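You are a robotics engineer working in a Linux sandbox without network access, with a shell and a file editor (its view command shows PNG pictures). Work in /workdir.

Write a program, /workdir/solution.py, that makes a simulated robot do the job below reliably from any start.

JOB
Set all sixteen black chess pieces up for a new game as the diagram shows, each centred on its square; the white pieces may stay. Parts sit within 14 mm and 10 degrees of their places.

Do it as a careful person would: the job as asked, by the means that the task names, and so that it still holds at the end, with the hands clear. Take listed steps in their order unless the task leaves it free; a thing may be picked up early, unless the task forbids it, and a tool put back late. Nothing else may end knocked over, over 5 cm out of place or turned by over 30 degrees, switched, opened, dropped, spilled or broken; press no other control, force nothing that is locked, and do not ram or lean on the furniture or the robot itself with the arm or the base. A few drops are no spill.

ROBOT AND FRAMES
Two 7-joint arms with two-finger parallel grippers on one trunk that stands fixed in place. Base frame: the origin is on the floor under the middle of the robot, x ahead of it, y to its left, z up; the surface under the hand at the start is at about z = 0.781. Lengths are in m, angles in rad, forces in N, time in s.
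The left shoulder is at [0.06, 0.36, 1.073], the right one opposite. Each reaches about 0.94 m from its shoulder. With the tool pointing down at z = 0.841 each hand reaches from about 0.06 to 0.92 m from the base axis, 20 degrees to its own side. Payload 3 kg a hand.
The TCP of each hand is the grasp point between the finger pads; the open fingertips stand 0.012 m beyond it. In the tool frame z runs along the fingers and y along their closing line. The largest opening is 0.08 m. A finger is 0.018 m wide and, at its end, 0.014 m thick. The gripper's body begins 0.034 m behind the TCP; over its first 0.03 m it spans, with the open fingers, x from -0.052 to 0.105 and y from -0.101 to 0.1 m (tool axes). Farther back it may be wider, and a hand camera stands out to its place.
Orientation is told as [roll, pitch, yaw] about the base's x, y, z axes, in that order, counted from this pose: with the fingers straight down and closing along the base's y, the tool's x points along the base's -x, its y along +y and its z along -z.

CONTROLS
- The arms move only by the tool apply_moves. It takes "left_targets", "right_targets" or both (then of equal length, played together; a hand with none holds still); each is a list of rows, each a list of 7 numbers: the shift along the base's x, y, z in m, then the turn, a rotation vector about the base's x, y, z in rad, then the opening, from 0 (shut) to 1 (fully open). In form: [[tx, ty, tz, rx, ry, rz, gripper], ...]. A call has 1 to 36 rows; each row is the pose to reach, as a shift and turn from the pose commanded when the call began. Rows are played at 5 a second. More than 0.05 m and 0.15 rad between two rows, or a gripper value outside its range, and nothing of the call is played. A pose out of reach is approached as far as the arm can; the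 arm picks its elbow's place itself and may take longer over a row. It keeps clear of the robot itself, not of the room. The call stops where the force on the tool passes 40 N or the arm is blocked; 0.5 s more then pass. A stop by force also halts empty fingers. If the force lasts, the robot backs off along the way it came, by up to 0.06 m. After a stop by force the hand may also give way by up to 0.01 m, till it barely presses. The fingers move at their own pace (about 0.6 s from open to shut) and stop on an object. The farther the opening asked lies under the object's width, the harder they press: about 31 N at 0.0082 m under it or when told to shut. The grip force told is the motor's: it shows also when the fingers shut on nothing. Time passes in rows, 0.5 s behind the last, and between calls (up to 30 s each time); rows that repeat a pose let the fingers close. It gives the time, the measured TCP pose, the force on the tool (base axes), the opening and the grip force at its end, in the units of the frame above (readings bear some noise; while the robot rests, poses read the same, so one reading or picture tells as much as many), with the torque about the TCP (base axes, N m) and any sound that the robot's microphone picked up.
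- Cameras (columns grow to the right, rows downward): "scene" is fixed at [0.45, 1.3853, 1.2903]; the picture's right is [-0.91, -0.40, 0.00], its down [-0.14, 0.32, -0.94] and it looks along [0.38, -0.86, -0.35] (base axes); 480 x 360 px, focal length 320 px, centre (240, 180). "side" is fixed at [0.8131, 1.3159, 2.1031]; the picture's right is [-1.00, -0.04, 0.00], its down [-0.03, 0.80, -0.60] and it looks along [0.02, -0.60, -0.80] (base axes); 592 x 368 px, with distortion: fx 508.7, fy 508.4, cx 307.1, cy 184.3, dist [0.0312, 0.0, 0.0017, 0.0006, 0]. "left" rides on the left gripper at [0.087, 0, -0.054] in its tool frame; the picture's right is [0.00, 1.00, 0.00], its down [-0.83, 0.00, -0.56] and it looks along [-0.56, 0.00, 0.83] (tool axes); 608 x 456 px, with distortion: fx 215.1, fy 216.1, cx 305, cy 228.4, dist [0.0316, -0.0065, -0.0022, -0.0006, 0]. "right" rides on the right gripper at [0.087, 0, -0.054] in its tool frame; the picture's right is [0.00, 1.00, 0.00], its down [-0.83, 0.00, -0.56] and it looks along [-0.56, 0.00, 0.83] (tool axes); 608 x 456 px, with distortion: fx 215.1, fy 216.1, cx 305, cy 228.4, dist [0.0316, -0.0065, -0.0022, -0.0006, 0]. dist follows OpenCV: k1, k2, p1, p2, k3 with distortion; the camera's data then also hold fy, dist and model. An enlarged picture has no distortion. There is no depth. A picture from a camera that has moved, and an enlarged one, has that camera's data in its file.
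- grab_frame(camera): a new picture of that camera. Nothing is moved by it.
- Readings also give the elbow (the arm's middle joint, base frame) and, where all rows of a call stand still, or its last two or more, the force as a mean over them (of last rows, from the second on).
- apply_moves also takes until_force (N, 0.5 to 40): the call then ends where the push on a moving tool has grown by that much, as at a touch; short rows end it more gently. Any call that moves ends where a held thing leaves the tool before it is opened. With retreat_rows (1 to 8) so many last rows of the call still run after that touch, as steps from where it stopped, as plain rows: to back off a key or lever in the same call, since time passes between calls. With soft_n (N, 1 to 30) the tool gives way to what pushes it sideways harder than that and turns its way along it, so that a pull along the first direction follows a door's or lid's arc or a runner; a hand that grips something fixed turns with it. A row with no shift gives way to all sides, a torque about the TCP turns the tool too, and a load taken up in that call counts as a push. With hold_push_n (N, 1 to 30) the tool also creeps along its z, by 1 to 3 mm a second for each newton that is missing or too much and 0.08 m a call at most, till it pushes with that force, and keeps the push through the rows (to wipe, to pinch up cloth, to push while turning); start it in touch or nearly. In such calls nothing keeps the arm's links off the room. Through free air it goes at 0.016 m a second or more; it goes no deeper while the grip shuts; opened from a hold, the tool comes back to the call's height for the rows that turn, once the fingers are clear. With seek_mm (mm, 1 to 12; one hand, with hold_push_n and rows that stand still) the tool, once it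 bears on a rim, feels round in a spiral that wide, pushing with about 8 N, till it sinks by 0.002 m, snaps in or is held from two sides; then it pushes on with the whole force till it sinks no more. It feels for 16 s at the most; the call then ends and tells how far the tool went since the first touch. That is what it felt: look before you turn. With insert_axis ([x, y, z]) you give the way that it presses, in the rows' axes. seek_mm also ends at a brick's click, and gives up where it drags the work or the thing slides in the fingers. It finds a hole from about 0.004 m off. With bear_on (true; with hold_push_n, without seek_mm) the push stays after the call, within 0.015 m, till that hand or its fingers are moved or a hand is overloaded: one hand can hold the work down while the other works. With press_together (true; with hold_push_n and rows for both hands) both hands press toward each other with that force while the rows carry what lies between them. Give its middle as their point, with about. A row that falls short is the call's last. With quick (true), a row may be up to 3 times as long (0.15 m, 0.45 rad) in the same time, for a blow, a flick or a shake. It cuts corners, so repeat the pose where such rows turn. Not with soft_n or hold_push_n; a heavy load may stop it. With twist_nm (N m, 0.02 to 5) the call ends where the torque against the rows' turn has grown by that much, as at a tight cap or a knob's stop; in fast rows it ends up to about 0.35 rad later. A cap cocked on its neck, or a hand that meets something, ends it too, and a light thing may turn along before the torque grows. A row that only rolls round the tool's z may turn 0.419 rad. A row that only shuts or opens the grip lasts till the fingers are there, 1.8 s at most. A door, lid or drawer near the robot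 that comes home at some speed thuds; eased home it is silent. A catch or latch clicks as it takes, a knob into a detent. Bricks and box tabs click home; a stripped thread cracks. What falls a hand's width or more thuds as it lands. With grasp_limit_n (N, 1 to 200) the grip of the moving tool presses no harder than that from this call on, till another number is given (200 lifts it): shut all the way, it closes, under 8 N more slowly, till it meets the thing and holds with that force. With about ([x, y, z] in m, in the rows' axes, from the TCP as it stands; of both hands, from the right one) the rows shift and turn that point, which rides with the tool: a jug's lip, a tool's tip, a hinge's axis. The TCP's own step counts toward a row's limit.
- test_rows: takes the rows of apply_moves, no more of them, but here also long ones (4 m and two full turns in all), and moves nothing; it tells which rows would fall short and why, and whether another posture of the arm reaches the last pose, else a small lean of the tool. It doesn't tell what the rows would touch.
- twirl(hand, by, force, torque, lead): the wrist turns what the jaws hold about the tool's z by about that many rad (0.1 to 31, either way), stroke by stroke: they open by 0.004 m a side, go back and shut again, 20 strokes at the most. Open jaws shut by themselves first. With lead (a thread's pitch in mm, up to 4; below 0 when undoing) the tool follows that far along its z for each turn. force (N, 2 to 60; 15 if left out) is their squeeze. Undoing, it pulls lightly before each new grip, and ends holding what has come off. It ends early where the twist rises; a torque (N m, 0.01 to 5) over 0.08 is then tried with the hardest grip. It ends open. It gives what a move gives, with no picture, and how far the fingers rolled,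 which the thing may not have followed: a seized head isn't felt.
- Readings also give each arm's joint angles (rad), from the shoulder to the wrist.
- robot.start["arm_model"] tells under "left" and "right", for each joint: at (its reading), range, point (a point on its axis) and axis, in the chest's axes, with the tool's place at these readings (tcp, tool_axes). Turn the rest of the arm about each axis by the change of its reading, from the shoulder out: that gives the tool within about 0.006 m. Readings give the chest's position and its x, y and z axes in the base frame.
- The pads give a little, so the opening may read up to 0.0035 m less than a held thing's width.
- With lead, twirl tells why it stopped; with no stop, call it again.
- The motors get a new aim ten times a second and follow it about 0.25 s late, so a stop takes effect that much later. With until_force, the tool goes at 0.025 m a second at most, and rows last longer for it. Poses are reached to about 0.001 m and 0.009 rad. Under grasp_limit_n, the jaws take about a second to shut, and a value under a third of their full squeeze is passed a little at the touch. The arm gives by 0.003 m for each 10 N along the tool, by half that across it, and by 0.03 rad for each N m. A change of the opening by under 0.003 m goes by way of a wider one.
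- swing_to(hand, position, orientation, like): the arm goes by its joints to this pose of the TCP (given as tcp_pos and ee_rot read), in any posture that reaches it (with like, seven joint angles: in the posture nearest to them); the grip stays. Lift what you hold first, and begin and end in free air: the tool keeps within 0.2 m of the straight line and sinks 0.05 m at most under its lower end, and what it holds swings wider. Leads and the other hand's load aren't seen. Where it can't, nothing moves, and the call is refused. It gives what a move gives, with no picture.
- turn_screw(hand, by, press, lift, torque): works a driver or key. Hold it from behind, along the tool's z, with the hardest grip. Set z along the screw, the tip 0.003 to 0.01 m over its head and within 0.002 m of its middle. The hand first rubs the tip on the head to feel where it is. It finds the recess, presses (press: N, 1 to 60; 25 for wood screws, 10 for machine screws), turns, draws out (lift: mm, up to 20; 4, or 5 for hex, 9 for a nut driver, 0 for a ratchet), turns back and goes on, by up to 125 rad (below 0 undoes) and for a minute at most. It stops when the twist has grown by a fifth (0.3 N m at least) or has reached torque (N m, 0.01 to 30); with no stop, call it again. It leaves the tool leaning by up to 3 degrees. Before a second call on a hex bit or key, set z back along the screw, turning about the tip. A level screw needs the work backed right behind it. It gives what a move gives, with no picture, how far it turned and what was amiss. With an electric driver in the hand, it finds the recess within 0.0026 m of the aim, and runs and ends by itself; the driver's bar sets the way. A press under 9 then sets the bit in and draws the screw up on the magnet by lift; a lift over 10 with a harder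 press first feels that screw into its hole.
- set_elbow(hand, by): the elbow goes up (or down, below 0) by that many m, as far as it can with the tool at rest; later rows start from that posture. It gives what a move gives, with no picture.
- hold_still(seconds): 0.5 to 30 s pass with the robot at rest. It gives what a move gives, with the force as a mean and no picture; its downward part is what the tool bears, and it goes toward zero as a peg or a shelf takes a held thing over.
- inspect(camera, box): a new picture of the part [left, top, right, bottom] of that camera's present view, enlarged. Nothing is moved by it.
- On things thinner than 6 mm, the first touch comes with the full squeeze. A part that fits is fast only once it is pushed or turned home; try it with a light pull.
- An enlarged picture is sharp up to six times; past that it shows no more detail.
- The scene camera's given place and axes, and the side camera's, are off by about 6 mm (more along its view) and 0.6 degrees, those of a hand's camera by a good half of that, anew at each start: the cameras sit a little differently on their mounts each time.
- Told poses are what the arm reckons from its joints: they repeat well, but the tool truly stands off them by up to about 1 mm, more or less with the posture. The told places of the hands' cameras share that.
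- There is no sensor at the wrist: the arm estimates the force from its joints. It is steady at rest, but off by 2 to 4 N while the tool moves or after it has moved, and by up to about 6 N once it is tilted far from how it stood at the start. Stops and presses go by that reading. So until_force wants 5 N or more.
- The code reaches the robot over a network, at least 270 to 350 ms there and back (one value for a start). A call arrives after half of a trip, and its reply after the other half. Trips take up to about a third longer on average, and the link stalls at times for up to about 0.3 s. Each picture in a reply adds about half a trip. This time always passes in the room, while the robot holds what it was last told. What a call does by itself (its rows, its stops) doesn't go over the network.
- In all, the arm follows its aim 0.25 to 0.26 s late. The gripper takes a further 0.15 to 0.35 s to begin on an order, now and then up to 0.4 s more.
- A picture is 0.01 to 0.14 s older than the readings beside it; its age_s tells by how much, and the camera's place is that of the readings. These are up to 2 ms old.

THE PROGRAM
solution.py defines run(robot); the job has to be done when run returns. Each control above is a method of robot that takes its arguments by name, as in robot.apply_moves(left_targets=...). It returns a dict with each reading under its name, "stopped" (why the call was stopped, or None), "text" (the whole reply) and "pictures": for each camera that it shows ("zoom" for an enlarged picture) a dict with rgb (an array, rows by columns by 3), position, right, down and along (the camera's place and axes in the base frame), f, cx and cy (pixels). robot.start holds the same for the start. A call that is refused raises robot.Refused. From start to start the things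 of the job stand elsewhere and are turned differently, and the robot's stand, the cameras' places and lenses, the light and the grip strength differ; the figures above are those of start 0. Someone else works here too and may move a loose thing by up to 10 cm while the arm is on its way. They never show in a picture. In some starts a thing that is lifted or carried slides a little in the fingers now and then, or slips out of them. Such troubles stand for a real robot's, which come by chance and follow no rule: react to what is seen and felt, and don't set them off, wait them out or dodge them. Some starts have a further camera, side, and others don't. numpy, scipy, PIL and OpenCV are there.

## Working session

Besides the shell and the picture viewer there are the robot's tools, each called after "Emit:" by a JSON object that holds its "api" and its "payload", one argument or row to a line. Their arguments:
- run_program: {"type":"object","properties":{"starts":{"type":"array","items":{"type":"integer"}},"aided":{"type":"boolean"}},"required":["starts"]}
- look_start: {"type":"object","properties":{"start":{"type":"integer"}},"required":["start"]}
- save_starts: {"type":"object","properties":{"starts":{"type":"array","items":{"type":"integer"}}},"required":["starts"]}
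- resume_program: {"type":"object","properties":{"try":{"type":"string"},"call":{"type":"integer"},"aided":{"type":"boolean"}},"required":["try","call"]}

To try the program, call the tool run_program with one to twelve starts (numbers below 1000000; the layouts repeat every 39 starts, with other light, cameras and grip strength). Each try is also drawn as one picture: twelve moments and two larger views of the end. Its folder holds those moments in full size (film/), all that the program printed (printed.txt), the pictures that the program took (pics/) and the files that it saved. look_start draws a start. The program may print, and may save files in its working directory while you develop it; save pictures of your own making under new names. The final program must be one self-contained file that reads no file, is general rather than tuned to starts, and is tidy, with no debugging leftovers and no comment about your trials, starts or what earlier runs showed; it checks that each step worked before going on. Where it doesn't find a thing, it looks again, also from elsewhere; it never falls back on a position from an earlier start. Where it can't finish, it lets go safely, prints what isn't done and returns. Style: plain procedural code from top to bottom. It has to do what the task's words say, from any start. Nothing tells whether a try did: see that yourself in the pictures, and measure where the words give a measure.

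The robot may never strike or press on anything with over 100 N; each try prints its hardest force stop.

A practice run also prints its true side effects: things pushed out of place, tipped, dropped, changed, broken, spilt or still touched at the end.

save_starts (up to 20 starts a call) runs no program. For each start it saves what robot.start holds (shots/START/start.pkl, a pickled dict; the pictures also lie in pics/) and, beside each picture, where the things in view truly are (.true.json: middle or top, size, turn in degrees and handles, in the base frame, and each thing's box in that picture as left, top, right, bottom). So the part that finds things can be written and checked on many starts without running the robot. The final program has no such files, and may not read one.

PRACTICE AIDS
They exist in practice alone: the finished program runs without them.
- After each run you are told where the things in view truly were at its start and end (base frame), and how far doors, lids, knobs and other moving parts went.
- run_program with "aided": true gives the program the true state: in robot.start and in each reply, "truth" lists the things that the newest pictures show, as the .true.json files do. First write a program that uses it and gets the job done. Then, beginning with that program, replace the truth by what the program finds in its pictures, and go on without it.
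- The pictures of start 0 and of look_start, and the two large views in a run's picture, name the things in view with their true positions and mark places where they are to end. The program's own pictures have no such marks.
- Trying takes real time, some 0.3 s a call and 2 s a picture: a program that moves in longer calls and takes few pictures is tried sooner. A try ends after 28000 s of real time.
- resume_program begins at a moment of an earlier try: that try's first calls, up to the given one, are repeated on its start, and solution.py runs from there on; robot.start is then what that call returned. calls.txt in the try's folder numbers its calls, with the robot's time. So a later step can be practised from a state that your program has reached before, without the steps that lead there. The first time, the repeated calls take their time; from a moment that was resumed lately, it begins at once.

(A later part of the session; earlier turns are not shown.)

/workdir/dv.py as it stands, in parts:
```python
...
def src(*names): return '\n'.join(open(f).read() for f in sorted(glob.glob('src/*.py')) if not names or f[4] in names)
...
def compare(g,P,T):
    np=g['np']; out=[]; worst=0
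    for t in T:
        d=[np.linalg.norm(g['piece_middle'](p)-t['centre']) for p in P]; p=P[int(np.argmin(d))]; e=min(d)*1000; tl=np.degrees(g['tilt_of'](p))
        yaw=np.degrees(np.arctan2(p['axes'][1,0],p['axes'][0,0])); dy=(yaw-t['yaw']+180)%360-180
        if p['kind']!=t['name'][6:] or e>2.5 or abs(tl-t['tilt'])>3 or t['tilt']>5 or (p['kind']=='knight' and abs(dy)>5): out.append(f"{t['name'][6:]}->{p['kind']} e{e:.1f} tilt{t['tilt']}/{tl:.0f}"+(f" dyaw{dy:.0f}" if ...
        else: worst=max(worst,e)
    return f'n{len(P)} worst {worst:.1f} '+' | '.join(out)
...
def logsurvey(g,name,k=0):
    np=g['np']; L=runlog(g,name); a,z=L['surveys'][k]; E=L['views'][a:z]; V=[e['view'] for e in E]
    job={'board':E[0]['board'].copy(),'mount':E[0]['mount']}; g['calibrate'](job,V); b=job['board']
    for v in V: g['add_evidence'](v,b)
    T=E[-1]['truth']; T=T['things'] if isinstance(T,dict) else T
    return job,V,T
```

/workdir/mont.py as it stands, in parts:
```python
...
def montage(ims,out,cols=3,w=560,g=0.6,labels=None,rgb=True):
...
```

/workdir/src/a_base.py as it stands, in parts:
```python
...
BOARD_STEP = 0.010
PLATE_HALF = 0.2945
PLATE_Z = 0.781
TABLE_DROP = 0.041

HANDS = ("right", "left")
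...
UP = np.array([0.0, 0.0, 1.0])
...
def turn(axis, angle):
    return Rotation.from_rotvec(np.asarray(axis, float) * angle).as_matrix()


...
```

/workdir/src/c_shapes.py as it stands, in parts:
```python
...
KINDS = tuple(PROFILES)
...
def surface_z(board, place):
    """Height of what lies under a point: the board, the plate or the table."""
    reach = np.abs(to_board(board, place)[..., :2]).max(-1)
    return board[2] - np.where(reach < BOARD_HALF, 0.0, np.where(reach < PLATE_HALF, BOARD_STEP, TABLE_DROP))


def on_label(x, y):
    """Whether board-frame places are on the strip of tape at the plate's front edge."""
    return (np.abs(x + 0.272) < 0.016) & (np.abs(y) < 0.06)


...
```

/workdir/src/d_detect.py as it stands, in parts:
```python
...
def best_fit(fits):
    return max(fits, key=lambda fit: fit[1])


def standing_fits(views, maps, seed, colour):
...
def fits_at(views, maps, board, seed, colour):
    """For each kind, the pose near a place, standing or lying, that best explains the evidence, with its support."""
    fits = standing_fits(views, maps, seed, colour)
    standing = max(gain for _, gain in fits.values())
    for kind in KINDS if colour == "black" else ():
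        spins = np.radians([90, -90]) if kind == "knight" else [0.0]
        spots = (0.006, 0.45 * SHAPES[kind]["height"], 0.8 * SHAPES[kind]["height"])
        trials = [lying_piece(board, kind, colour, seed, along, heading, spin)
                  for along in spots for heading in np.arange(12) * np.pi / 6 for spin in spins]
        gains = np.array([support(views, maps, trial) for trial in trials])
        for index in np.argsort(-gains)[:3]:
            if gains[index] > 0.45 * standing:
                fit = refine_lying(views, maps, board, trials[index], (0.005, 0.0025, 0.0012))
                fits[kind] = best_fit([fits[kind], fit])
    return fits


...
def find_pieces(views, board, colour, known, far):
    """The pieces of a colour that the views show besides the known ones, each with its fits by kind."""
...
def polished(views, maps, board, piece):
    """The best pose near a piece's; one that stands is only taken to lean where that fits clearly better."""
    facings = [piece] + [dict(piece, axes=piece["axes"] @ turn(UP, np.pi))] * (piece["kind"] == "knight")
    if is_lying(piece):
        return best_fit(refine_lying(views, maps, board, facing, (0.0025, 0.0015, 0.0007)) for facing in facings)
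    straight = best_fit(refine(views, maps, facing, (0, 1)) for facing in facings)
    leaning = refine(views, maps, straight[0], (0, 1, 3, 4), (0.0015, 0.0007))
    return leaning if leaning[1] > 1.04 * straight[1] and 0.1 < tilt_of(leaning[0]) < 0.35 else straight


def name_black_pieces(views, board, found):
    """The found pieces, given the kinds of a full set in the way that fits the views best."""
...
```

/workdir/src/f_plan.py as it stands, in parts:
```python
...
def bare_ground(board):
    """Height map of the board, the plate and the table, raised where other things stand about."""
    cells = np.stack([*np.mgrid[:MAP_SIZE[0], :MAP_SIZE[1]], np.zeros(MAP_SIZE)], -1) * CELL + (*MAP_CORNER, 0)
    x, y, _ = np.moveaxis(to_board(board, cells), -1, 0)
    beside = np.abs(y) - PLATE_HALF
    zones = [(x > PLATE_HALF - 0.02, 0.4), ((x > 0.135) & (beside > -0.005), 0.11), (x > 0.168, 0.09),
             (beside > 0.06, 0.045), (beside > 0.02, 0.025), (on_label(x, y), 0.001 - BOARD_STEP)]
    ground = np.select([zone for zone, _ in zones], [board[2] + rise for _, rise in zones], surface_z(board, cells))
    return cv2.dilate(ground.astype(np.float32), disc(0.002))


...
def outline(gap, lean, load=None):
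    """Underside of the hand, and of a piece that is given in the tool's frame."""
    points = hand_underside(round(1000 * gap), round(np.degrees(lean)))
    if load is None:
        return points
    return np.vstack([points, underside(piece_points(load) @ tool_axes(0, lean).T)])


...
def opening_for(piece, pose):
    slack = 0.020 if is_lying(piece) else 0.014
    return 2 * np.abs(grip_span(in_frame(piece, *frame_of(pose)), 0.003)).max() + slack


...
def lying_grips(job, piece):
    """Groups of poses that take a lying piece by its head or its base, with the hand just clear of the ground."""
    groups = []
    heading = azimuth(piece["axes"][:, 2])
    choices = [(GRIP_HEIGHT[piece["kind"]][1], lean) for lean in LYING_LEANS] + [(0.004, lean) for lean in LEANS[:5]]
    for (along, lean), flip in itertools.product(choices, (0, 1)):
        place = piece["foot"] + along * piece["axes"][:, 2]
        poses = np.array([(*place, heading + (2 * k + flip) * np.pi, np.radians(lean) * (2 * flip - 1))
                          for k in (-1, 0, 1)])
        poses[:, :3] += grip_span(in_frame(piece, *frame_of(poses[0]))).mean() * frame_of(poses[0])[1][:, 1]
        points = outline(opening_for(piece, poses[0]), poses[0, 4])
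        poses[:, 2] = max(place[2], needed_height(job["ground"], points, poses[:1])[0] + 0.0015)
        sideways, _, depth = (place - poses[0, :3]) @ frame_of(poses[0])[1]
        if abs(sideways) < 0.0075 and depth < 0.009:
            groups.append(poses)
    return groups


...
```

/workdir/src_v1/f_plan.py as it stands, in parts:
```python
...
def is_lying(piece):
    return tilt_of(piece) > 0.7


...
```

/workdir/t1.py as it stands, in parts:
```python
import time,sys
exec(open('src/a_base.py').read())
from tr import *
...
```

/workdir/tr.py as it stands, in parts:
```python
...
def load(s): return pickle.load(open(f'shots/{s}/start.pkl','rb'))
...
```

```bash
cd /workdir && cat src/g_act.py devtail.py dv.py fl.sh mv.py p1.py
```

```text
def travel(job, hand, poses, gap, steps=0.04):
    """Go straight from pose to pose, by so many metres a row; tells whether the hand got there unstopped."""
    path, last = [], hand_pose(job, hand)
    for pose, step in zip(poses, np.broadcast_to(steps, len(poses))):
        change = pose - last
        count = int(max(1, np.ceil(np.linalg.norm(change[:3]) / step), np.ceil(np.linalg.norm(change[3:]) / 0.12)))
        path += [last + change * share for share in np.arange(1, count + 1) / count] + [pose]
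        last = pose
    del path[-1]
    while path:
        start = hand_pose(job, hand)
        place, axes = tool_pose(job, hand)
        part = list(itertools.takewhile(lambda pose: np.abs(pose - start)[3:].sum() < 1.7, path[:36])) or path[:1]
        path = path[len(part):]
        rows = [[*(pose[:3] - place), *Rotation.from_matrix(frame_of(pose)[1] @ axes.T).as_rotvec(), gap / MAX_GAP]
                for pose in part]
        job["reading"] = job["robot"].apply_moves(**{hand + "_targets": np.array(rows).tolist()})
        if job["reading"]["stopped"] or not arrived(job, hand, part[-1], 0.015):
            return False
    return True


def arrived(job, hand, pose, tolerance):
    error = hand_pose(job, hand) - pose
    return np.linalg.norm(error[:3]) < tolerance and np.linalg.norm(error[3:]) < 6 * tolerance


def set_gap(job, hand, gap):
    job["reading"] = job["robot"].apply_moves(**{hand + "_targets": [[0, 0, 0, 0, 0, 0, gap / MAX_GAP]]})


def at_height(pose, z):
    return np.array([pose[0], pose[1], z, pose[3], pose[4]])


def transit(job, hand, goal, gap):
    """Go to a pose above the pieces, changing the lean where on the way the arm finds that easiest."""
    start = hand_pose(job, hand)
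    safe = job["board"][2] + TRANSIT_HEIGHT
    first, last = at_height(start, max(start[2], safe)), at_height(goal, max(goal[2], safe))
    middles = [np.append(first[:4] + share * (last[:4] - first[:4]), lean)
               for share in (0.5, 0.0, 1.0) for lean in ((first[4] + last[4]) / 2, first[4], last[4], 0.0)]
    terrain = {"wide": job["ground"]}
    worst = [np.minimum(strain(hand, np.vstack([np.linspace(first, middle, 12), np.linspace(middle, last, 12)]),
                               terrain), 40).max() for middle in middles]
    best = int(np.argmin(np.array(worst) + 0.5 * (np.arange(len(worst)) > 0)))
    poses = [first] * bool(first[2] > start[2] + 0.002) + [middles[best]] * (best > 0) + [last]
    return travel(job, hand, poses + [goal] * bool(last[2] > goal[2]), gap)


def mirrored(pose, hand):
    return np.array(pose) * (1, SIDE[hand], 1, SIDE[hand], 1)


def make_room_for(job, hand):
    """Park the hand or hands that aren't to work."""
    for other in HANDS:
        if other != hand and not arrived(job, other, mirrored(PARKED, other), 0.02):
            transit(job, other, mirrored(PARKED, other), 0.04)
    job["working"] = hand


def take_view(job, hand):
    return make_view(job, hand, job["robot"].inspect(camera=hand, box=WIDE_BOX)["pictures"]["zoom"])


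def look(job, hand):
    view = take_view(job, hand)
    add_evidence(view, job["board"])
    return view


def survey(job):
    """Look at the whole board from both sides and find all pieces afresh; tells whether the board was seen well."""
    views = []
    for hand in sorted(HANDS, key=lambda hand: hand != job["working"]):
        make_room_for(job, hand)
        job["reading"] = job["robot"].set_elbow(hand=hand, by=0.15)
        for pose in SURVEY:
            pose = mirrored(pose, hand)
            transit(job, hand, np.array([*to_base(job["board"], pose[:3]), pose[3] + job["board"][3], pose[4]]), MAX_GAP)
            views.append(take_view(job, hand))
    matches, error = calibrate(job, views)
    if matches < 150 or error > 0.8:
        return False
    board = job["board"]
    for view in views:
        add_evidence(view, board)
    black = name_black_pieces(views, board, find_pieces(views, board, "black", [], PLATE_HALF))
    job["pieces"] = black + [piece for piece, _ in find_pieces(views, board, "white", black, 0.165)]
    job["ground"] = bare_ground(board)
    return True


def hover_pose(job, pose, gap):
    """The pose straight above, with all of the hand higher than the tallest piece."""
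    return at_height(pose, job["board"][2] + SHAPES["king"]["height"] + 0.012 - outline(gap, pose[4])[:, 2].min())


def viewing_pose(job, pose, gap):
    """A pose above another from which the hand's camera sees what is below it."""
    return hover_pose(job, np.append(pose[:4], np.clip(pose[4], *np.radians([-20, 20]))), gap)


def confirm(job, hand, piece):
    """Bring a piece's pose up to date from a close look; tells whether all in that view is as it should be."""
    view = look(job, hand)
    maps = unexplained([view], others(job, piece), piece["colour"])
    if is_lying(piece):
        seen, _ = refine_lying([view], maps, job["board"], piece, (0.003, 0.0015, 0.0007, 0.0003))
    else:
        seen, _ = refine([view], maps, piece, (0, 1))
    if purity([view], maps, seen) < 0.2 or miss(seen, piece["foot"]) > 0.015:
        return False
    piece.update(seen)
    return stray_area(view, job["pieces"]) < 150


def follow(take, before, piece):
    """A grip planned for a piece's earlier pose, moved along to its present one."""
    axis = 2 if is_lying(piece) else 0
    swing = wrapped(azimuth(piece["axes"][:, axis]) - azimuth(before["axes"][:, axis]))
    place = piece["foot"] + turn(UP, swing) @ (take[:3] - before["foot"])
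    return np.array([place[0], place[1], take[2], take[3] + swing, take[4]])


def let_go(job, hand, gap):
    """Open the fingers where they are and rise clear of the pieces."""
    set_gap(job, hand, gap)
    pose = hand_pose(job, hand)
    return travel(job, hand, [at_height(pose, max(pose[2], hover_pose(job, pose, gap)[2]))], gap, 0.025)


def pick_up(job, move, take):
    """Come down over the piece and grip it; gives the piece in the tool's frame, or None."""
    hand, opening = move["hand"], move["opening"]
    approach = [hover_pose(job, take, opening), at_height(take, take[2] + 0.01), take]
    if not travel(job, hand, approach, opening, (0.03, 0.02, 0.005)) or not arrived(job, hand, take, 0.004):
        return None
    load = in_frame(move["piece"], *tool_pose(job, hand))
    span = grip_span(load)
    load["foot"][1] -= span.mean()
    set_gap(job, hand, 0.0)
    return load if abs(finger_gap(job, hand) + 0.001 - np.ptp(span)) < 0.3 * np.ptp(span) else None


def carry_out(job, move):
    """Do one move, checking each step; tells whether the known places of the pieces still hold."""
    hand, piece, opening = move["hand"], move["piece"], move["opening"]
    make_room_for(job, hand)
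    if not transit(job, hand, viewing_pose(job, move["take"], opening), opening):
        job["failures"].append((hand, move["take"]))
        return False
    before = dict(piece)
    if not confirm(job, hand, piece):
        return False
    take = follow(move["take"], before, piece)
    if np.linalg.norm(take[:3] - move["take"][:3]) > 0.004 or abs(take[3] - move["take"][3]) > 0.2:
        return True
    load = pick_up(job, move, take)
    if load is None:
        job["failures"].append((hand, move["take"]))
        let_go(job, hand, opening)
        return False
    route, _ = carry_route(hand, take, move["put"], opening, load, terrain_of(job, others(job, piece)))
    put = resting_poses(job["board"], load, move["spot"], move["put"][3], move["put"][4])
    route[-1, :2] = put[:2]
    if not travel(job, hand, [*route, at_height(put, put[2] + 0.008), put], 0.0, (0.02, 0.025, 0.025, 0.025, 0.02, 0.004)):
        let_go(job, hand, opening)
        return False
    piece.update(outcome(dict(move, take=take, put=put)))
    if not let_go(job, hand, opening):
        return False
    if abs(put[4]) > 0.4 and not travel(job, hand, [viewing_pose(job, put, opening)], opening):
        return False
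    return confirm(job, hand, piece)


def run(robot):
    job = {"robot": robot, "reading": robot.start, "mount": {hand: np.zeros(6) for hand in HANDS},
           "pieces": [], "failures": [], "working": "right"}
    contrast, job["board"] = find_plate([make_view(job, hand, robot.start["pictures"][hand]) for hand in HANDS])
    job["ground"] = bare_ground(job["board"])
    for _ in range(8):
        if not survey(job):
            continue
        if not unplaced(job):
            break
        for _ in range(30):
            move = next_move(job)
            if move is None or not carry_out(job, move):
                break
    make_room_for(job, None)


# ---- development logging (never in the final file) ----
import pickle as _pk, time as _tm
np.set_printoptions(suppress=True, linewidth=220, precision=3)
_OUT = []
_print = print
def _say(*a): _OUT.append(" ".join(map(str, a)))
_LOG = {"views": [], "surveys": []}
def _wrap(name):
    def deco(f):
        g = globals()[name]
        globals()[name] = lambda *a, **k: f(g, *a, **k)
    return deco
def _b(job, p): return (to_board(job["board"], p[:3]) * 1000).round(1).tolist()
def _pc(job, p): return f"{p['colour'][0]}{p['kind']} {_b(job, p['foot'])} tilt {np.degrees(tilt_of(p)):.0f}" + (f" az {np.degrees(azimuth(p['axes'][:, 2 if tilt_of(p) > .1 else 0])):.0f}" if p['kind'] == 'knight' or tilt_of(p) > .1 else "")
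def _t(job): return f"[{job['reading']['t']:.0f}s #{_LOG.get('n', 0)}]"
@_wrap("take_view")
def _(g, job, hand, *a):
    v = g(job, hand, *a)
    _LOG["views"].append(dict(view={k: (cv2.imencode('.png', x)[1] if k == 'rgb' else np.packbits(x) if k == 'free' else x) for k, x in v.items()}, board=job["board"].copy(), mount={h: m.copy() for h, m in job["mount"].items()}, pieces=[dict(p) for p in job["pieces"]], gap=finger_gap(job, hand), t=job['reading']['t'], truth=_LOG.get('truth')))
    return v
@_wrap("survey")
def _(g, job, *a):
    n = len(_LOG["views"]); t = _tm.process_time(); r = g(job, *a)
    _LOG["surveys"].append((n, len(_LOG["views"])))
    _say(_t(job), "SURVEY", r, f"views {n}..", "board", job["board"], f"cpu {_tm.process_time() - t:.0f}", "black", sum(p['colour'] == 'black' for p in job['pieces']), "todo", len(unplaced(job)))
    _say("    " + " | ".join(_pc(job, p) for p in job["pieces"]))
    _say("    q", [np.round(job["reading"][h + "_joint angles"], 2) for h in HANDS])
    return r
@_wrap("carry_out")
def _(g, job, m):
    d = np.degrees
    _say(_t(job), f"MOVE {_pc(job, m['piece'])} {m['goal']} {m['hand']} -> {_b(job, m['spot'])[:2]} yaw {d(m['take'][3]):.0f}>{d(m['put'][3]):.0f} lean {d(m['take'][4]):.0f}>{d(m['put'][4]):.0f} cost {m['cost']:.1f}")
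    r = g(job, m)
    if not r: _say(_t(job), "  FAILED")
    return r
def _true(job, piece):
    T = _LOG.get("truth")
    if not T: return ""
    T = T["things"] if isinstance(T, dict) else T
    t = min(T, key=lambda t: np.linalg.norm(np.array(t["centre"]) - piece_middle(piece)))
    return f" TRUE {t['name']} d {((piece_middle(piece) - t['centre']) * 1000).round(1)} yaw {t['yaw']} tilt {t['tilt']}"
@_wrap("look")
def _(g, job, hand):
    v = _LOG["last"] = g(job, hand); return v
@_wrap("confirm")
def _(g, job, hand, piece):
    b = dict(piece); r = g(job, hand, piece); view = _LOG.pop("last"); maps = unexplained([view], others(job, piece), piece["colour"])
    _say(f"    confirm v{len(_LOG['views']) - 1} {r} shift {((piece['foot'] - b['foot']) * 1000).round(1)[:2]} purity {purity([view], maps, piece):.2f} stray {stray_area(view, job['pieces']):.0f}", _pc(job, piece), _true(job, piece))
    return r
@_wrap("pick_up")
def _(g, job, m, take):
    r = g(job, m, take); h = m["hand"]; e = hand_pose(job, h) - take
    _say(f"    pick {r is not None} err {(e[:3] * 1000).round(1)} {np.degrees(e[3:]).round(1)} gap {finger_gap(job, h) * 1000:.1f} exp {np.ptp(grip_span(in_frame(m['piece'], *frame_of(take)))) * 1000:.1f} F {job['reading'][h + '_force']} q {np.round(job['reading'][h + '_joint angles'], 2)}")
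    return r
@_wrap("let_go")
def _(g, job, h, *a):
    p = hand_pose(job, h)
    _say(f"    letgo at {_b(job, p)} {np.degrees(p[3:]).round(1)} gap {finger_gap(job, h) * 1000:.1f} F {job['reading'][h + '_force']} q {np.round(job['reading'][h + '_joint angles'], 2)}")
    return g(job, h, *a)
@_wrap("travel")
def _(g, job, hand, poses, gap, *a, **k):
    r = g(job, hand, poses, gap, *a, **k); R = job["reading"]
    if not r or np.linalg.norm(R[hand + '_force']) > 9:
        _say(_t(job), "    travel", r, hand, "stopped", R["stopped"], "at", hand_pose(job, hand), "goal", poses[-1], "gap", finger_gap(job, hand), "F", R[hand + "_force"], "q", np.round(R[hand + "_joint angles"], 2), "|", [l for l in R["text"].splitlines() if "sound" in l or "short" in l])
    return r
class _Count:
    def __init__(self, robot): self._r = robot
    def __getattr__(self, n):
        x = getattr(self._r, n)
        if n in ("start", "Refused"): return x
        def f(*a, **k):
            _LOG["n"] = _LOG.get("n", 0) + 1
            r = x(*a, **k)
            if r.get("truth"): _LOG["truth"] = r["truth"]
            s = [l for l in r.get("text", "").splitlines() if "sound" in l.lower()]
            if s: _say("    SOUND", _LOG["n"], s)
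            return r
        return f
@_wrap("run")
def _(g, robot):
    try: g(_Count(robot))
    finally:
        _pk.dump(_LOG, open("log.pkl", "wb")); open("dev.txt", "w").write("\n".join(_OUT) + "\n")
        print("surveys", len(_LOG["surveys"]), "moves", sum(" MOVE " in l for l in _OUT), "failed", sum("FAILED" in l for l in _OUT), "sounds", sum("SOUND" in l for l in _OUT), "stops", sum("travel False" in l for l in _OUT))
_run = run
def run(robot): _run(robot)
import glob,pickle,time,sys,json
from tr import truth
from mont import montage,gam
def src(*names): return '\n'.join(open(f).read() for f in sorted(glob.glob('src/*.py')) if not names or f[4] in names)
STARTS=[4,8,13,22,23,25,28,35]
def survey(g,s,raw=False):
    d=pickle.load(open(glob.glob(f'runs/006_start{s}/survey.pkl')[0],'rb'))
    np=g['np']; job={'mount':{h:np.zeros(6) for h in g['HANDS']},'board':d['board']}; V=[]
    for sh in d['shots']:
        job['reading']=sh['reading']
        if sh['box'] or raw: V.append(g['make_view'](job,sh['hand'],sh['picture']))
    return job,V
def overlay(g,v,P,scale=1.5):
    np,cv2=g['np'],g['cv2']
    im=cv2.resize(gam(v['rgb']),None,fx=scale,fy=scale)
    for p in P:
        m=g['cover'](v,[p]); cs,_=cv2.findContours(cv2.resize(m,None,fx=scale,fy=scale,interpolation=0),cv2.RETR_LIST,cv2.CHAIN_APPROX_NONE)
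        cv2.drawContours(im,cs,-1,(255,0,0) if p['colour']=='black' else (0,120,255),1)
        u=g['project'](v,p['foot'])[0]*scale
        if abs(u).max()<3000: cv2.putText(im,'N' if p['kind']=='knight' else p['kind'][0].upper(),(int(u[0]),int(u[1])),0,0.45,(0,255,0),1)
    return im
def compare(g,P,T):
    np=g['np']; out=[]; worst=0
    for t in T:
        d=[np.linalg.norm(g['piece_middle'](p)-t['centre']) for p in P]; p=P[int(np.argmin(d))]; e=min(d)*1000; tl=np.degrees(g['tilt_of'](p))
        yaw=np.degrees(np.arctan2(p['axes'][1,0],p['axes'][0,0])); dy=(yaw-t['yaw']+180)%360-180
        if p['kind']!=t['name'][6:] or e>2.5 or abs(tl-t['tilt'])>3 or t['tilt']>5 or (p['kind']=='knight' and abs(dy)>5): out.append(f"{t['name'][6:]}->{p['kind']} e{e:.1f} tilt{t['tilt']}/{tl:.0f}"+(f" dyaw{dy:.0f}" if p['kind']=='knight' else ''))
        else: worst=max(worst,e)
    return f'n{len(P)} worst {worst:.1f} '+' | '.join(out)
def runlog(g,name):
    np,cv2=g['np'],g['cv2']
    L=pickle.load(open(glob.glob(f'runs/{name}*/log.pkl')[0],'rb'))
    for e in L['views']:
        v=e['view']; v['rgb']=cv2.imdecode(v['rgb'],1); h,w=v['rgb'].shape[:2]; v['free']=np.unpackbits(v['free'])[:h*w].reshape(h,w)>0
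        v['camera']=g['camera_of'](v,(e['mount'] if e['mount']['left'].any() else L['views'][-1]['mount'])[v['hand']])
    return L
def crop(g,v,p,size,out=300):
    np,cv2=g['np'],g['cv2']; u,d=g['project'](v,np.array(p)); r=size/2*v['fx']/d; k=out/(2*r)
    return cv2.warpAffine(v['rgb'],np.array([[k,0,out/2-k*u[0]],[0,k,out/2-k*u[1]]]),(out,out),flags=cv2.INTER_CUBIC)
def logsurvey(g,name,k=0):
    np=g['np']; L=runlog(g,name); a,z=L['surveys'][k]; E=L['views'][a:z]; V=[e['view'] for e in E]
    job={'board':E[0]['board'].copy(),'mount':E[0]['mount']}; g['calibrate'](job,V); b=job['board']
    for v in V: g['add_evidence'](v,b)
    T=E[-1]['truth']; T=T['things'] if isinstance(T,dict) else T
    return job,V,T
#!/bin/bash
# show failures of the given run folders
for d in "$@"; do echo "== $d"; grep -v '^    b\|^    q ' $d/dev.txt | grep -B${B:-4} -E 'FAILED|SOUND' | cut -c1-${W:-230} | head -${H:-24}; done
from dv import *
import numpy as np
for name in sys.argv[1:]:
    L=pickle.load(open(f'runs/{name}/log.pkl','rb')); prev=None
    for i,e in enumerate(L['views']):
        T=e['truth']; T=T['things'] if isinstance(T,dict) else T
        if not T: continue
        cur=[(t['name'],np.array(t['centre']),t['tilt']) for t in T]
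        if prev is None: known=[]; 
        prev=1
        new=[c for c in cur if not any(c[0]==k[0] and np.linalg.norm(c[1]-k[1])<0.0025 for k in known)]
        if new and i>7: print(name,i,round(e['t']),[(n[6:],((c-[*e['board'][:2],0.791])*1000).round().astype(int).tolist(),t) for n,c,t in new])
        known+=new
from dv import *
exec(src('a','b','c','d','e','f'))
np.set_printoptions(suppress=True,linewidth=200,precision=3)
WH=[('knight',82,82),('knight',72,-140),('pawn',-27,-82),('pawn',-76,-22),('pawn',135,-134),('pawn',135,134),('pawn',135,-80),('pawn',135,28)]
def setup(s):
    T=truth(s); ys=[t['centre'][1] for t in T]
    from tr import load
    d=load(s); job={'reading':d,'mount':{h:np.zeros(6) for h in HANDS},'failures':[],'working':'right'}
    b=find_plate([make_view(job,h,d['pictures'][h]) for h in HANDS])[1]
    b=np.array([round(b[0]*20)/20,round(b[1]*20)/20,0.791,0]); job['board']=b; job['ground']=bare_ground(b); P=[]
    for t in T:
        k=t['name'][6:]; c=np.array(t['centre'])
        if t['tilt']>30:
            out=np.sign(c[1]-b[1])*np.pi/2 if abs(c[1]-b[1])>0.22 else np.pi
            hd=np.radians(t['yaw'])+(np.pi/2 if k in('king','rook') else np.pi/2)
            if np.cos(hd-out)<0: hd+=np.pi
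            if np.cos(hd-out)<0.5: hd=out
            P.append(settled(b,lying_piece(b,k,'black',c,SHAPES[k]['height']/2,hd,np.pi/2)))
        else: P.append(make_piece(k,'black',[c[0],c[1],surface_z(b,c)],spin=np.radians(t['yaw'])))
    for k,x,y in WH: P.append(make_piece(k,'white',to_base(b,[x/1000,y/1000,0])))
    job['pieces']=P; return job
def show(job,m):
    p=m['piece']; b=job['board']; f=lambda v:(to_board(b,v[:3])[:2]*1000).round().astype(int).tolist()
    return f"{p['kind']:6s} {m['goal']:6s} {m['hand'][0]} {f(m['take'])}->{f(m['put'])} yaw {np.degrees(m['take'][3]):.0f}->{np.degrees(m['put'][3]):.0f} lean {np.degrees(m['take'][4]):.0f}->{np.degrees(m['put'][4]):.0f} open {m['opening']*1000:.0f} cost {m['cost']:.1f}"+(f" lift {1000*(m['route'][0,2]-m['take'][2]):.0f}" if 'route' in m else '')
if __name__=='__main__':
  verbose=len(sys.argv)<4
  for s in map(int,sys.argv[1:]):
    job=setup(s); t=time.time(); M=[]
    for k in range(30):
        m=next_move(job)
        if not m: break
        m['route']=carry_route(m['hand'],m['take'],m['put'],m['opening'],in_frame(m['piece'],*frame_of(m['take'])),terrain_of(job,others(job,m['piece'])))[0]
        if verbose or is_lying(m['piece']) or m['goal']!='square': print('  ',show(job,m))
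        M.append(m); job['pieces']=[outcome(m) if p is m['piece'] else p for p in job['pieces']]
    print(s,'moves',len(M),'left',[(p['kind'],is_lying(p)) for p,_ in unplaced(job)],'lifts',[int(1000*(m['route'][0,2]-m['take'][2])) for m in M if 'route' in m],'maxcost',round(max(m['cost'] for m in M),1),'t',round(time.time()-t))
```

```bash
cd /workdir && cat tr.py mont.py && cat k4.py && ls runs | tail -20 && head -c 3000 runs/009_start20/dev.txt
```

```text
import json,glob,pickle,numpy as np
def truth(s):
    T={}
    for f in glob.glob(f'shots/{s}/pics/*.true.json'):
        for t in json.load(open(f))['things']:
            T[(t['name'],tuple(t['centre']))]=t
    return list(T.values())
def load(s): return pickle.load(open(f'shots/{s}/start.pkl','rb'))
if __name__=='__main__':
  for s in range(20):
    T=truth(s); d=load(s)
    print(s,len(T),list(d['pictures']),d['left_tcp_pos'],d['right_tcp_pos'],d['chest position'])
    print('   ',' | '.join(f"{t['name'][6:8]} {t['centre'][0]:.3f},{t['centre'][1]:.3f}"+(f" z{t['foot_top_z'][0]}" if t['foot_top_z'][0]!=T[0]['foot_top_z'][0] or t is T[0] else '')+(f" tilt{t['tilt']}" if t['tilt'] else '')+(f" y{t['yaw']:.0f}" if 'kni' in t['name'] else '') for t in T))
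import cv2,numpy as np,pickle
def gam(im,g=0.6): return (255*(im/255.)**g).astype(np.uint8)
def montage(ims,out,cols=3,w=560,g=0.6,labels=None,rgb=True):
    L=[]
    for i,im in enumerate(ims):
        if im.ndim==2: im=np.dstack([im]*3)
        im=cv2.resize(np.ascontiguousarray(im[...,::-1] if rgb else im),(w,int(w*ims[0].shape[0]/ims[0].shape[1])),interpolation=cv2.INTER_AREA if w<im.shape[1] else cv2.INTER_CUBIC); im=gam(im,g)
        cv2.putText(im,str(labels[i] if labels else i),(4,18),0,0.6,(0,255,255),1); L.append(im)
    while len(L)%cols: L.append(L[0]*0)
    cv2.imwrite(out,np.vstack([np.hstack(L[i:i+cols]) for i in range(0,len(L),cols)]))
from dv import *
exec(src('a','b','c','d','e','f'))
np.set_printoptions(suppress=True,linewidth=200,precision=3)
job,V,T=logsurvey(globals(),'009_start20'); b=job['board']
F=find_pieces(V,b,'black',[],PLATE_HALF); P=[p for p,_ in F]
maps=unexplained(V,P,'black'); c=np.array([0.719,-0.312,0.791])
for seed in seed_places(V,maps,b,PLATE_HALF):
    if np.linalg.norm(seed-c)<0.04:
        pr=make_piece('pawn','black',seed); fits=fits_at(V,maps,b,seed,'black'); p,g=best_fit(fits.values())
        print(to_board(b,seed)*1000,support(V,maps,pr,True),purity(V,maps,pr),p['kind'],g,purity(V,maps,p),to_board(b,p['foot'])*1000,tilt_of(p))
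pr=make_piece('pawn','black',c); print(support(V,maps,pr),purity(V,maps,pr))
print([(p['kind'],(to_board(b,p['foot'])*1000).round().tolist(),round(tilt_of(p),1)) for p in P if np.linalg.norm(p['foot']-c)<0.1])
# ortho of the plate for the screws
xs=np.arange(0.3,-0.5,-0.0006); ys=np.arange(0.32,-0.32,-0.0006)
g=np.stack([*np.meshgrid(xs,ys,indexing='ij'),np.full((len(xs),len(ys)),-0.009)],-1); G=to_base(b,g)
out=np.zeros((*g.shape[:2],3)); best=np.full(g.shape[:2],-1.)
for v in V:
    px,d=project(v,G); ok=sample(v['free'].astype(np.float32),px)>0.9
    r=G-v['camera'][0]; sc=np.where(ok,-r[...,2]/np.linalg.norm(r,axis=2),-2); m=sc>best
    out[m]=sample(v['rgb'],px)[m]; best[m]=sc[m]
out=np.ascontiguousarray(out.astype(np.uint8))
for t in np.arange(-0.5,0.31,0.05):
    cv2.putText(out,f'{t:.2f}',(0,int((0.3-t)/0.0006)),0,0.5,(255,0,0),1); cv2.line(out,(0,int((0.3-t)/0.0006)),(30,int((0.3-t)/0.0006)),(255,0,0),1)
cv2.imwrite('v/a.png',gam(out[...,::-1]))
# triangulate dark blobs on the rim
for guess in [(0.013,0.278),(0.013,-0.278),(-0.143,0.278),(-0.143,-0.278),(-0.283,0.144),(-0.283,-0.144),(-0.278,0.278),(-0.278,-0.278),(0.145,0.278),(0.145,-0.278)]:
    A=[];B=[];S=[]
    for v in V:
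        u,d=project(v,to_base(b,[*guess,-0.009])); r=int(0.012*v['fx']/d); x,y=int(u[0]),int(u[1])
        if not(r<x<v['free'].shape[1]-r and r<y<v['free'].shape[0]-r) or not v['free'][y-r:y+r,x-r:x+r].all(): continue
        p=log_brightness(v)[y-r:y+r+1,x-r:x+r+1]; m=(p<np.median(p)-0.35).astype(np.uint8); n,lab,st,cen=cv2.connectedComponentsWithStats(m)
        if n<2: continue
        k=1+np.argmin(np.linalg.norm(cen[1:]-r,axis=1)); q=cen[k]+(x-r,y-r)
        if st[k,2]>1.3*r or st[k,4]<8: continue
        ray=unit(np.array([(q[0]-v['cx'])/v['fx'],(q[1]-v['cy'])/v['fy'],1])@v['camera'][1]); M=np.eye(3)-np.outer(ray,ray); A.append(M);B.append(M@v['camera'][0]); S.append(round(max(st[k,2:4])*d/v['fx']*1000,1))
    if len(A)>1: print(guess,(to_board(b,np.linalg.lstsq(np.vstack(A),np.concatenate(B),rcond=None)[0])*1000).round(1),S)
006_start25
006_start28
006_start35
006_start4
006_start8
007_start0
008_start22
008_start23
008_start25
008_start7
009_start1
009_start13
009_start2
009_start20
009_start24
009_start26
009_start30
009_start37
009_start5
009_start6
[37s #20] SURVEY True views 0.. board [ 0.8   -0.099  0.791 -0.002] cpu 11 black 15 todo 15
    bqueen [51.0, -24.0, 0.0] tilt 0 | bbishop [31.5, 38.0, 0.0] tilt 0 | brook [-23.7, 60.0, 0.0] tilt 0 | brook [-191.7, -35.2, 0.0] tilt 0 | bknight [-89.6, -129.2, 0.0] tilt 0 az -29 | bbishop [-164.5, -89.2, 0.0] tilt 0 | bknight [-11.0, 190.5, 0.0] tilt 0 az -144 | bpawn [-88.7, 74.3, 0.0] tilt 0 | bpawn [-65.3, 137.0, 0.0] tilt 0 | bking [-237.6, 164.0, 7.4] tilt 97 az -178 | bpawn [-7.7, -22.5, 0.0] tilt 0 | bpawn [-75.3, 198.7, 0.0] tilt 0 | bpawn [-14.7, -159.2, 0.0] tilt 0 | bpawn [-72.6, 29.7, 0.0] tilt 0 | bpawn [-40.3, -238.9, 3.5] tilt 100 az -90 | wknight [91.5, -139.0, 0.0] tilt 0 az -85 | wknight [83.0, 82.0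, 0.0] tilt 0 az -14 | wpawn [136.5, -135.0, 0.0] tilt 0 | wpawn [135.0, 82.5, 0.0] tilt 0 | wpawn [-27.5, -82.0, 0.0] tilt 0 | wpawn [-75.5, -24.0, 0.0] tilt 0 | wpawn [134.5, -79.5, 0.0] tilt 0 | wpawn [137.5, 27.0, 0.0] tilt 0
    q [array([-0.44,  0.25, -0.03,  1.96,  0.01,  0.93, -0.47]), array([-0.05,  0.51,  0.44,  1.56, -0.16,  1.04, -0.74])]
[37s #20] MOVE bking [-237.6, 164.0, 7.4] tilt 97 az -178 lie left -> [-189.0, 135.0] yaw 2>-45 lean -10>-10 cost 9.0
    confirm v8 False shift [0. 0.] purity 0.93 stray 342 bking [-237.6, 164.0, 7.4] tilt 97 az -178  TRUE black king d [-0.1  2.6  0.1] yaw 97.0 tilt 97
[53s #22]   FAILED
[85s #41] SURVEY True views 9.. board [ 0.8   -0.099  0.791 -0.003] cpu 11 black 15 todo 15
    bqueen [50.7, -24.0, 0.0] tilt 0 | bbishop [31.2, 38.0, 0.0] tilt 0 | brook [-23.3, 60.0, 0.0] tilt 0 | bknight [-89.5, -128.9, 0.0] tilt 0 az -27 | brook [-191.4, -35.2, 0.0] tilt 0 | bbishop [-164.5, -89.3, 0.0] tilt 0 | bknight [-11.0, 189.8, 0.0] tilt 0 az -149 | bpawn [-89.0, 74.3, 0.0] tilt 0 | bking [-237.6, 164.0, 7.4] tilt 97 az -178 | bpawn [-65.3, 136.7, 0.0] tilt 0 | bpawn [-15.3, -159.2, 0.0] tilt 0 | bpawn [-75.4, 198.9, 0.0] tilt 0 | bpawn [-7.0, -22.5, 0.0] tilt 0 | bpawn [-72.7, 30.0, 0.0] tilt 0 | bpawn [-39.7, -238.9, 3.5] tilt 100 az -91 | wknight [92.0, -139.5, 0.0] tilt 0 az -88 | wknight [83.0, 82.0, 0.0] tilt 0 az -14 | wpawn [138.5, -135.0, 0.0] tilt 0 | wpawn [135.0, 82.0, 0.0] tilt 0 | wpawn [-27.0, -82.0, 0.0] tilt 0 | wpawn [-75.0, -24.0, 0.0] tilt 0 | wpawn [134.5, -81.0, 0.0] tilt 0
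    q [array([-0.56,  0.44,  0.66,  1.73, -0.21,  1.03, -0.99]), array([-0.53,  0.25,  0.07,  1.96, -0.03,  0.94, -0.45])]
[85s #41] MOVE bking [-237.6, 164.0, 7.4] tilt 97 az -178 lie right -> [-189.0, 135.0] yaw 2>-45 lean -10>-10 cost 8.4
    confirm v17 False shift [-1.1  0.5] purity 0.93 stray 265 bking [-238.7, 164.6, 7.4] tilt 97 az -177  TRUE black king d [-1.1  2.3  0.1] yaw 97.0 tilt 97
[102s #43]   FAILED
[134s #62] SURVEY True views 18.. board [ 0.8   -0.099  0.791 -0.001] cpu 12 black 15 todo 15
    bqueen [50.6, -24.0, 0.0] tilt 0 | bbishop [30.9, 38.0, 0.0] tilt 0 | brook [-23.4, 60.3, 0.0] tilt 0 | brook [-191.4, -34.9, 0.0] tilt 0 | bknight [-89.4, -128.8, 0.0] tilt 0 az -27 | bbishop 
```

```bash
cd /workdir && for d in runs/009_* runs/008_*; do grep -A5 'MOVE bknight.* square' $d/dev.txt | grep -E 'MOVE bknight|confirm.*bknight|pick' | sed -E 's/.*MOVE bknight.*az (-?[0-9]+) square (.).*yaw ([-0-9>]+) lean ([-0-9>]+).*/M az \1 \2 yaw \3 lean \4/; s/.*confirm.*az (-?[0-9]+).*yaw ([-0-9.]+) tilt.*/ est \1 true \2/; s/.*pick.*gap ([0-9.]+) exp.*/ gap \1/' | tr '\n' ' ' | sed 's/M az/\n M az/g'; done 2>/dev/null | cut -c1-150
```

```text
 M az -3 l yaw -183>-90 lean -10>-10  est 7 true -23.0  gap 14.1  est 90 true 82.0 
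 M az -32 r yaw -32>90 lean 0>0  est -29 true -26.0  gap 14.1  est 90 true 92.0 
 M az -23 r yaw -23>90 lean -10>-10  est -27 true -19.0  gap 14.3  est 93 true 96.0 
 M az -132 l yaw 48>-90 lean 0>0  est -132 true 48.0  gap 14.0  est 90 true -90.0 
 M az -23 r yaw -23>90 lean -10>-10  est -30 true -14.0  gap 14.4  est 97 true 98.0 
 M az -87 l yaw -87>90 lean -20>-20  est -81 true -83.0  gap 14.0  est 93 true 87.0 
 M az -30 r yaw -30>90 lean 0>0  est -27 true -26.0  gap 14.4  est 94 true 91.0 
 M az -73 l yaw -73>90 lean -20>-20  est -80 true -79.0  gap 14.6  est 94 true 92.0 
 M az -2 r yaw -2>90 lean -10>-10  est -9 true 10.0  gap 14.7  est 97 true 98.0 
 M az -83 l yaw -83>90 lean -20>-20  est -83 true -84.0  gap 14.3  est 90 true 89.0 
 M az -6 r yaw -6>90 lean -10>-10  est -10 true 3.0  gap 14.4  est 93 true 99.0 
 M az -162 l yaw 18>-90 lean -10>-10  est -161 true -177.0  gap 14.2  est 90 true 84.0 
 M az 172 r yaw 172>90 lean 0>0  est 174 true 179.0  gap 14.0  est 90 true 95.0 
 M az -151 l yaw 29>-90 lean -10>-10  est -155 true -161.0  gap 13.8  est 86 true 83.0 
 M az -18 r yaw -18>90 lean 0>0  est -24 true -10.0  gap 14.2  est 97 true 90.0 
 M az -144 l yaw 36>-90 lean 0>0  est -143 true -148.0  gap 14.0  est 91 true 90.0 
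 M az 91 l yaw -89>-90 lean -10>-10  est 92 true 90.0  gap 14.0  est 94 true 88.0 
 M az -167 l yaw 13>-90 lean 0>0  est -169 true -163.0  gap 14.4  est 90 true 95.0 
 M az -115 l yaw 65>-90 lean -10>-10  est -117 true -107.0  gap 14.4  est 90 true 98.0 
```

View /workdir/start0/pics/000_side.png

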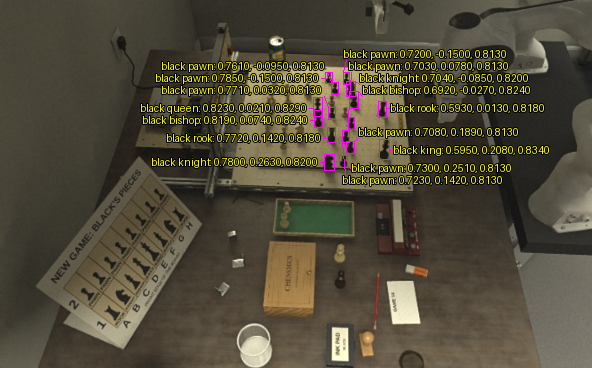

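```bash
cd /workdir && cat > q1.py <<'E'
from dv import *
import numpy as np,cv2,os
from tr import load
ims=[];L=[]
for s in range(39):
    d=load(s)
    if 'side' in d['pictures']:
        ims.append(np.asarray(d['pictures']['side']['rgb'])); L.append(s)
print(L,[i.shape for i in ims][:3])
C=[cv2.resize(i,(592,368))[120:368,0:260] for i in ims[:15]]
montage(C,'v/a.png',cols=5,w=330,labels=L)
E
python q1.py
```

```text
[0, 1, 2, 3, 4, 5, 6, 7, 8, 9, 10, 11, 12, 13, 14, 15, 16, 17, 18, 19, 20, 21, 22, 23, 24, 25, 26, 27, 28, 29, 30, 31, 32, 33, 34, 35, 36, 37, 38] [(368, 592, 3), (368, 592, 3), (368, 592, 3)]
```

View /workdir/v/a.png

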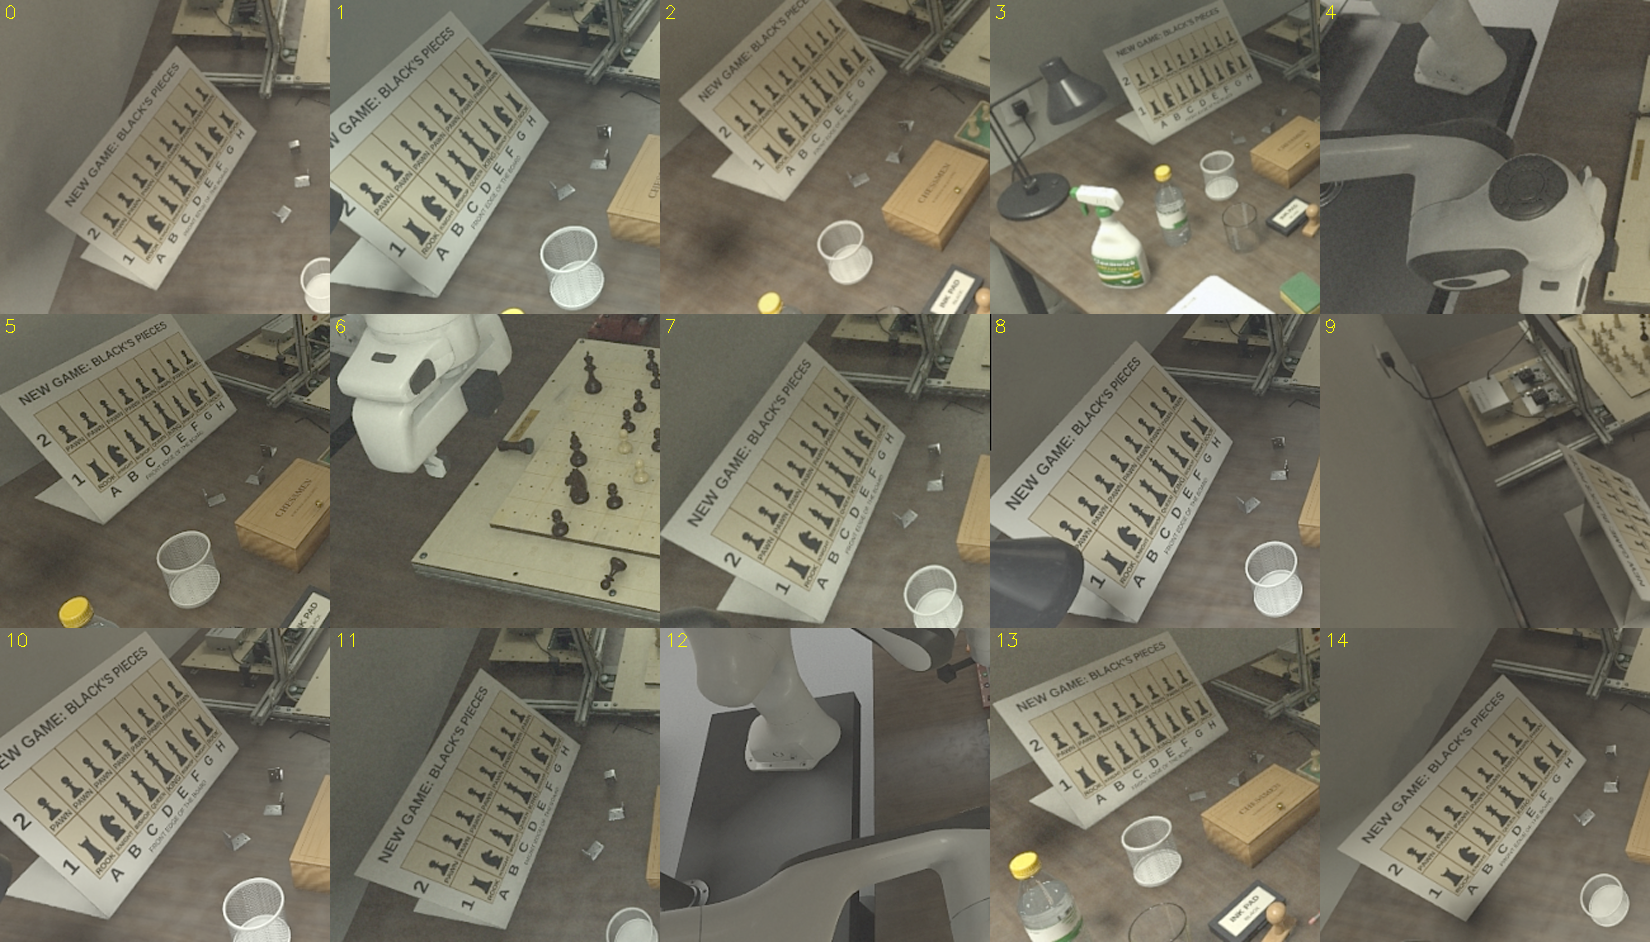

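```bash
cd /workdir && cp -r src src_v2 && python - <<'E'
import re
def sub(f,a,b):
    s=open(f).read(); assert s.count(a)==1,(f,a,s.count(a)); open(f,'w').write(s.replace(a,b))
sub('src/d_detect.py','''    fits = standing_fits(views, maps, seed, colour)
    standing =''','''    levels = np.unique(surface_z(board, seed + 0.01 * np.array([[1, 1, 0], [1, -1, 0], [-1, 1, 0], [-1, -1, 0]])))
    upright = [standing_fits(views, maps, (*seed[:2], level), colour) for level in levels]
    fits = {kind: best_fit(fit[kind] for fit in upright) for kind in KINDS}
    standing =''')
sub('src/d_detect.py','''spins = np.radians([90, -90]) if kind''','''spins = np.radians([0, 90, 180, 270]) if kind''')
sub('src/d_detect.py','''    facings = [piece] + [dict(piece, axes=piece["axes"] @ turn(UP, np.pi))] * (piece["kind"] == "knight")
''','''    spins = np.radians([0, 90, 180, 270]) if piece["kind"] == "knight" else [0.0]
    facings = [dict(piece, axes=piece["axes"] @ turn(UP, spin)) for spin in spins]
''')
sub('src/f_plan.py','''    beside = np.abs(y) - PLATE_HALF
''','''    beside = np.abs(y) - PLATE_HALF
    on_screw = np.hypot(np.minimum(np.abs(x), np.abs(x + SCREW_PLACE)), np.abs(y) - SCREW_PLACE) < 0.0065
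''')
sub('src/f_plan.py','''(beside > 0.02, 0.025), (on_label(x, y), 0.001 - BOARD_STEP)]''','''(beside > 0.02, 0.025),
             (on_screw, 0.003 - BOARD_STEP), (on_label(x, y), 0.001 - BOARD_STEP)]''')
sub('src/f_plan.py','''        points = outline(opening_for(piece, poses[0]), poses[0, 4])
''','''        points = np.vstack([outline(opening_for(piece, poses[0]) - shut, poses[0, 4]) for shut in (0.0, 0.02)])
''')
sub('src/a_base.py','PLATE_Z = 0.781\n','PLATE_Z = 0.781\nSCREW_PLACE = 0.282\n')
E
cat > q2.py <<'E'
from dv import *
exec(src('a','b','c','d','e','f'))
np.set_printoptions(suppress=True,linewidth=200,precision=3)
for name in sys.argv[1:]:
    job,V,T=logsurvey(globals(),name); b=job['board']; t=time.time()
    P=name_black_pieces(V,b,find_pieces(V,b,'black',[],PLATE_HALF))
    print(name,compare(globals(),P,T),round(time.time()-t))
    for p in P:
        if p['kind']=='knight' and is_lying(p): print(p['axes'])
E
python q2.py 009_start20 009_start13 009_start1 009_start26 009_start5 009_start6
```

```text
009_start20 n15 worst 2.4 knight->knight e3.8 tilt0/0 dyaw6 | king->king e2.6 tilt97/97 | bishop->bishop e2.8 tilt0/0 | knight->knight e5.2 tilt0/0 dyaw-8 | pawn->pawn e2.6 tilt0/0 | pawn->pawn e4.4 tilt99/100 | pawn->pawn e2.6 tilt0/0 | pawn->pawn e65.5 tilt0/100 9
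009_start13 n16 worst 2.4 knight->knight e3.7 tilt92/92 dyaw46 | king->king e2.7 tilt0/0 | knight->knight e4.2 tilt0/0 dyaw-7 | pawn->pawn e2.6 tilt0/0 7
[[ 0.007  1.    -0.023]
 [ 0.038  0.022  0.999]
 [ 0.999 -0.008 -0.038]]
009_start1 n16 worst 2.4 knight->knight e3.7 tilt92/92 dyaw46 | king->king e2.7 tilt0/0 | knight->knight e4.2 tilt0/0 dyaw-7 | pawn->pawn e2.6 tilt0/0 7
[[ 0.007  1.    -0.023]
 [ 0.038  0.022  0.999]
 [ 0.999 -0.008 -0.038]]
009_start26 n16 worst 2.1 knight->knight e3.8 tilt0/0 dyaw3 | king->king e0.8 tilt97/97 | knight->knight e2.7 tilt0/0 dyaw-11 | pawn->pawn e2.6 tilt12/10 7
009_start5 n16 worst 2.4 bishop->bishop e2.5 tilt0/0 | king->king e3.4 tilt0/0 | knight->knight e3.1 tilt0/0 dyaw-9 | rook->rook e2.6 tilt0/0 | pawn->pawn e4.6 tilt99/100 | pawn->pawn e2.6 tilt0/0 | pawn->pawn e3.0 tilt0/0 | pawn->pawn e2.1 tilt99/100 8
009_start6 n16 worst 2.0 knight->knight e1.5 tilt0/0 dyaw-8 | knight->knight e0.7 tilt0/0 dyaw-5 | rook->rook e2.1 tilt95/95 | pawn->pawn e3.0 tilt99/100 7
```

Emit:
{"api": "save_starts", "payload": {
  "starts": [1000,1001,20002,20003,300004,300005,777777,999999]
}}

```text
shots/1000: start.pkl, pics/000_scene.true.json, pics/000_right.true.json, pics/000_left.true.json, pics/000_side.true.json
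shots/1001: start.pkl, pics/000_scene.true.json, pics/000_right.true.json, pics/000_left.true.json, pics/000_side.true.json
shots/20002: start.pkl, pics/000_scene.true.json, pics/000_right.true.json, pics/000_left.true.json, pics/000_side.true.json
shots/20003: start.pkl, pics/000_scene.true.json, pics/000_right.true.json, pics/000_left.true.json, pics/000_side.true.json
shots/300004: start.pkl, pics/000_scene.true.json, pics/000_right.true.json, pics/000_left.true.json, pics/000_side.true.json
shots/300005: start.pkl, pics/000_scene.true.json, pics/000_right.true.json, pics/000_left.true.json, pics/000_side.true.json
shots/777777: start.pkl, pics/000_scene.true.json, pics/000_right.true.json, pics/000_left.true.json, pics/000_side.true.json
shots/999999: start.pkl, pics/000_scene.true.json, pics/000_right.true.json, pics/000_left.true.json, pics/000_side.true.json
```

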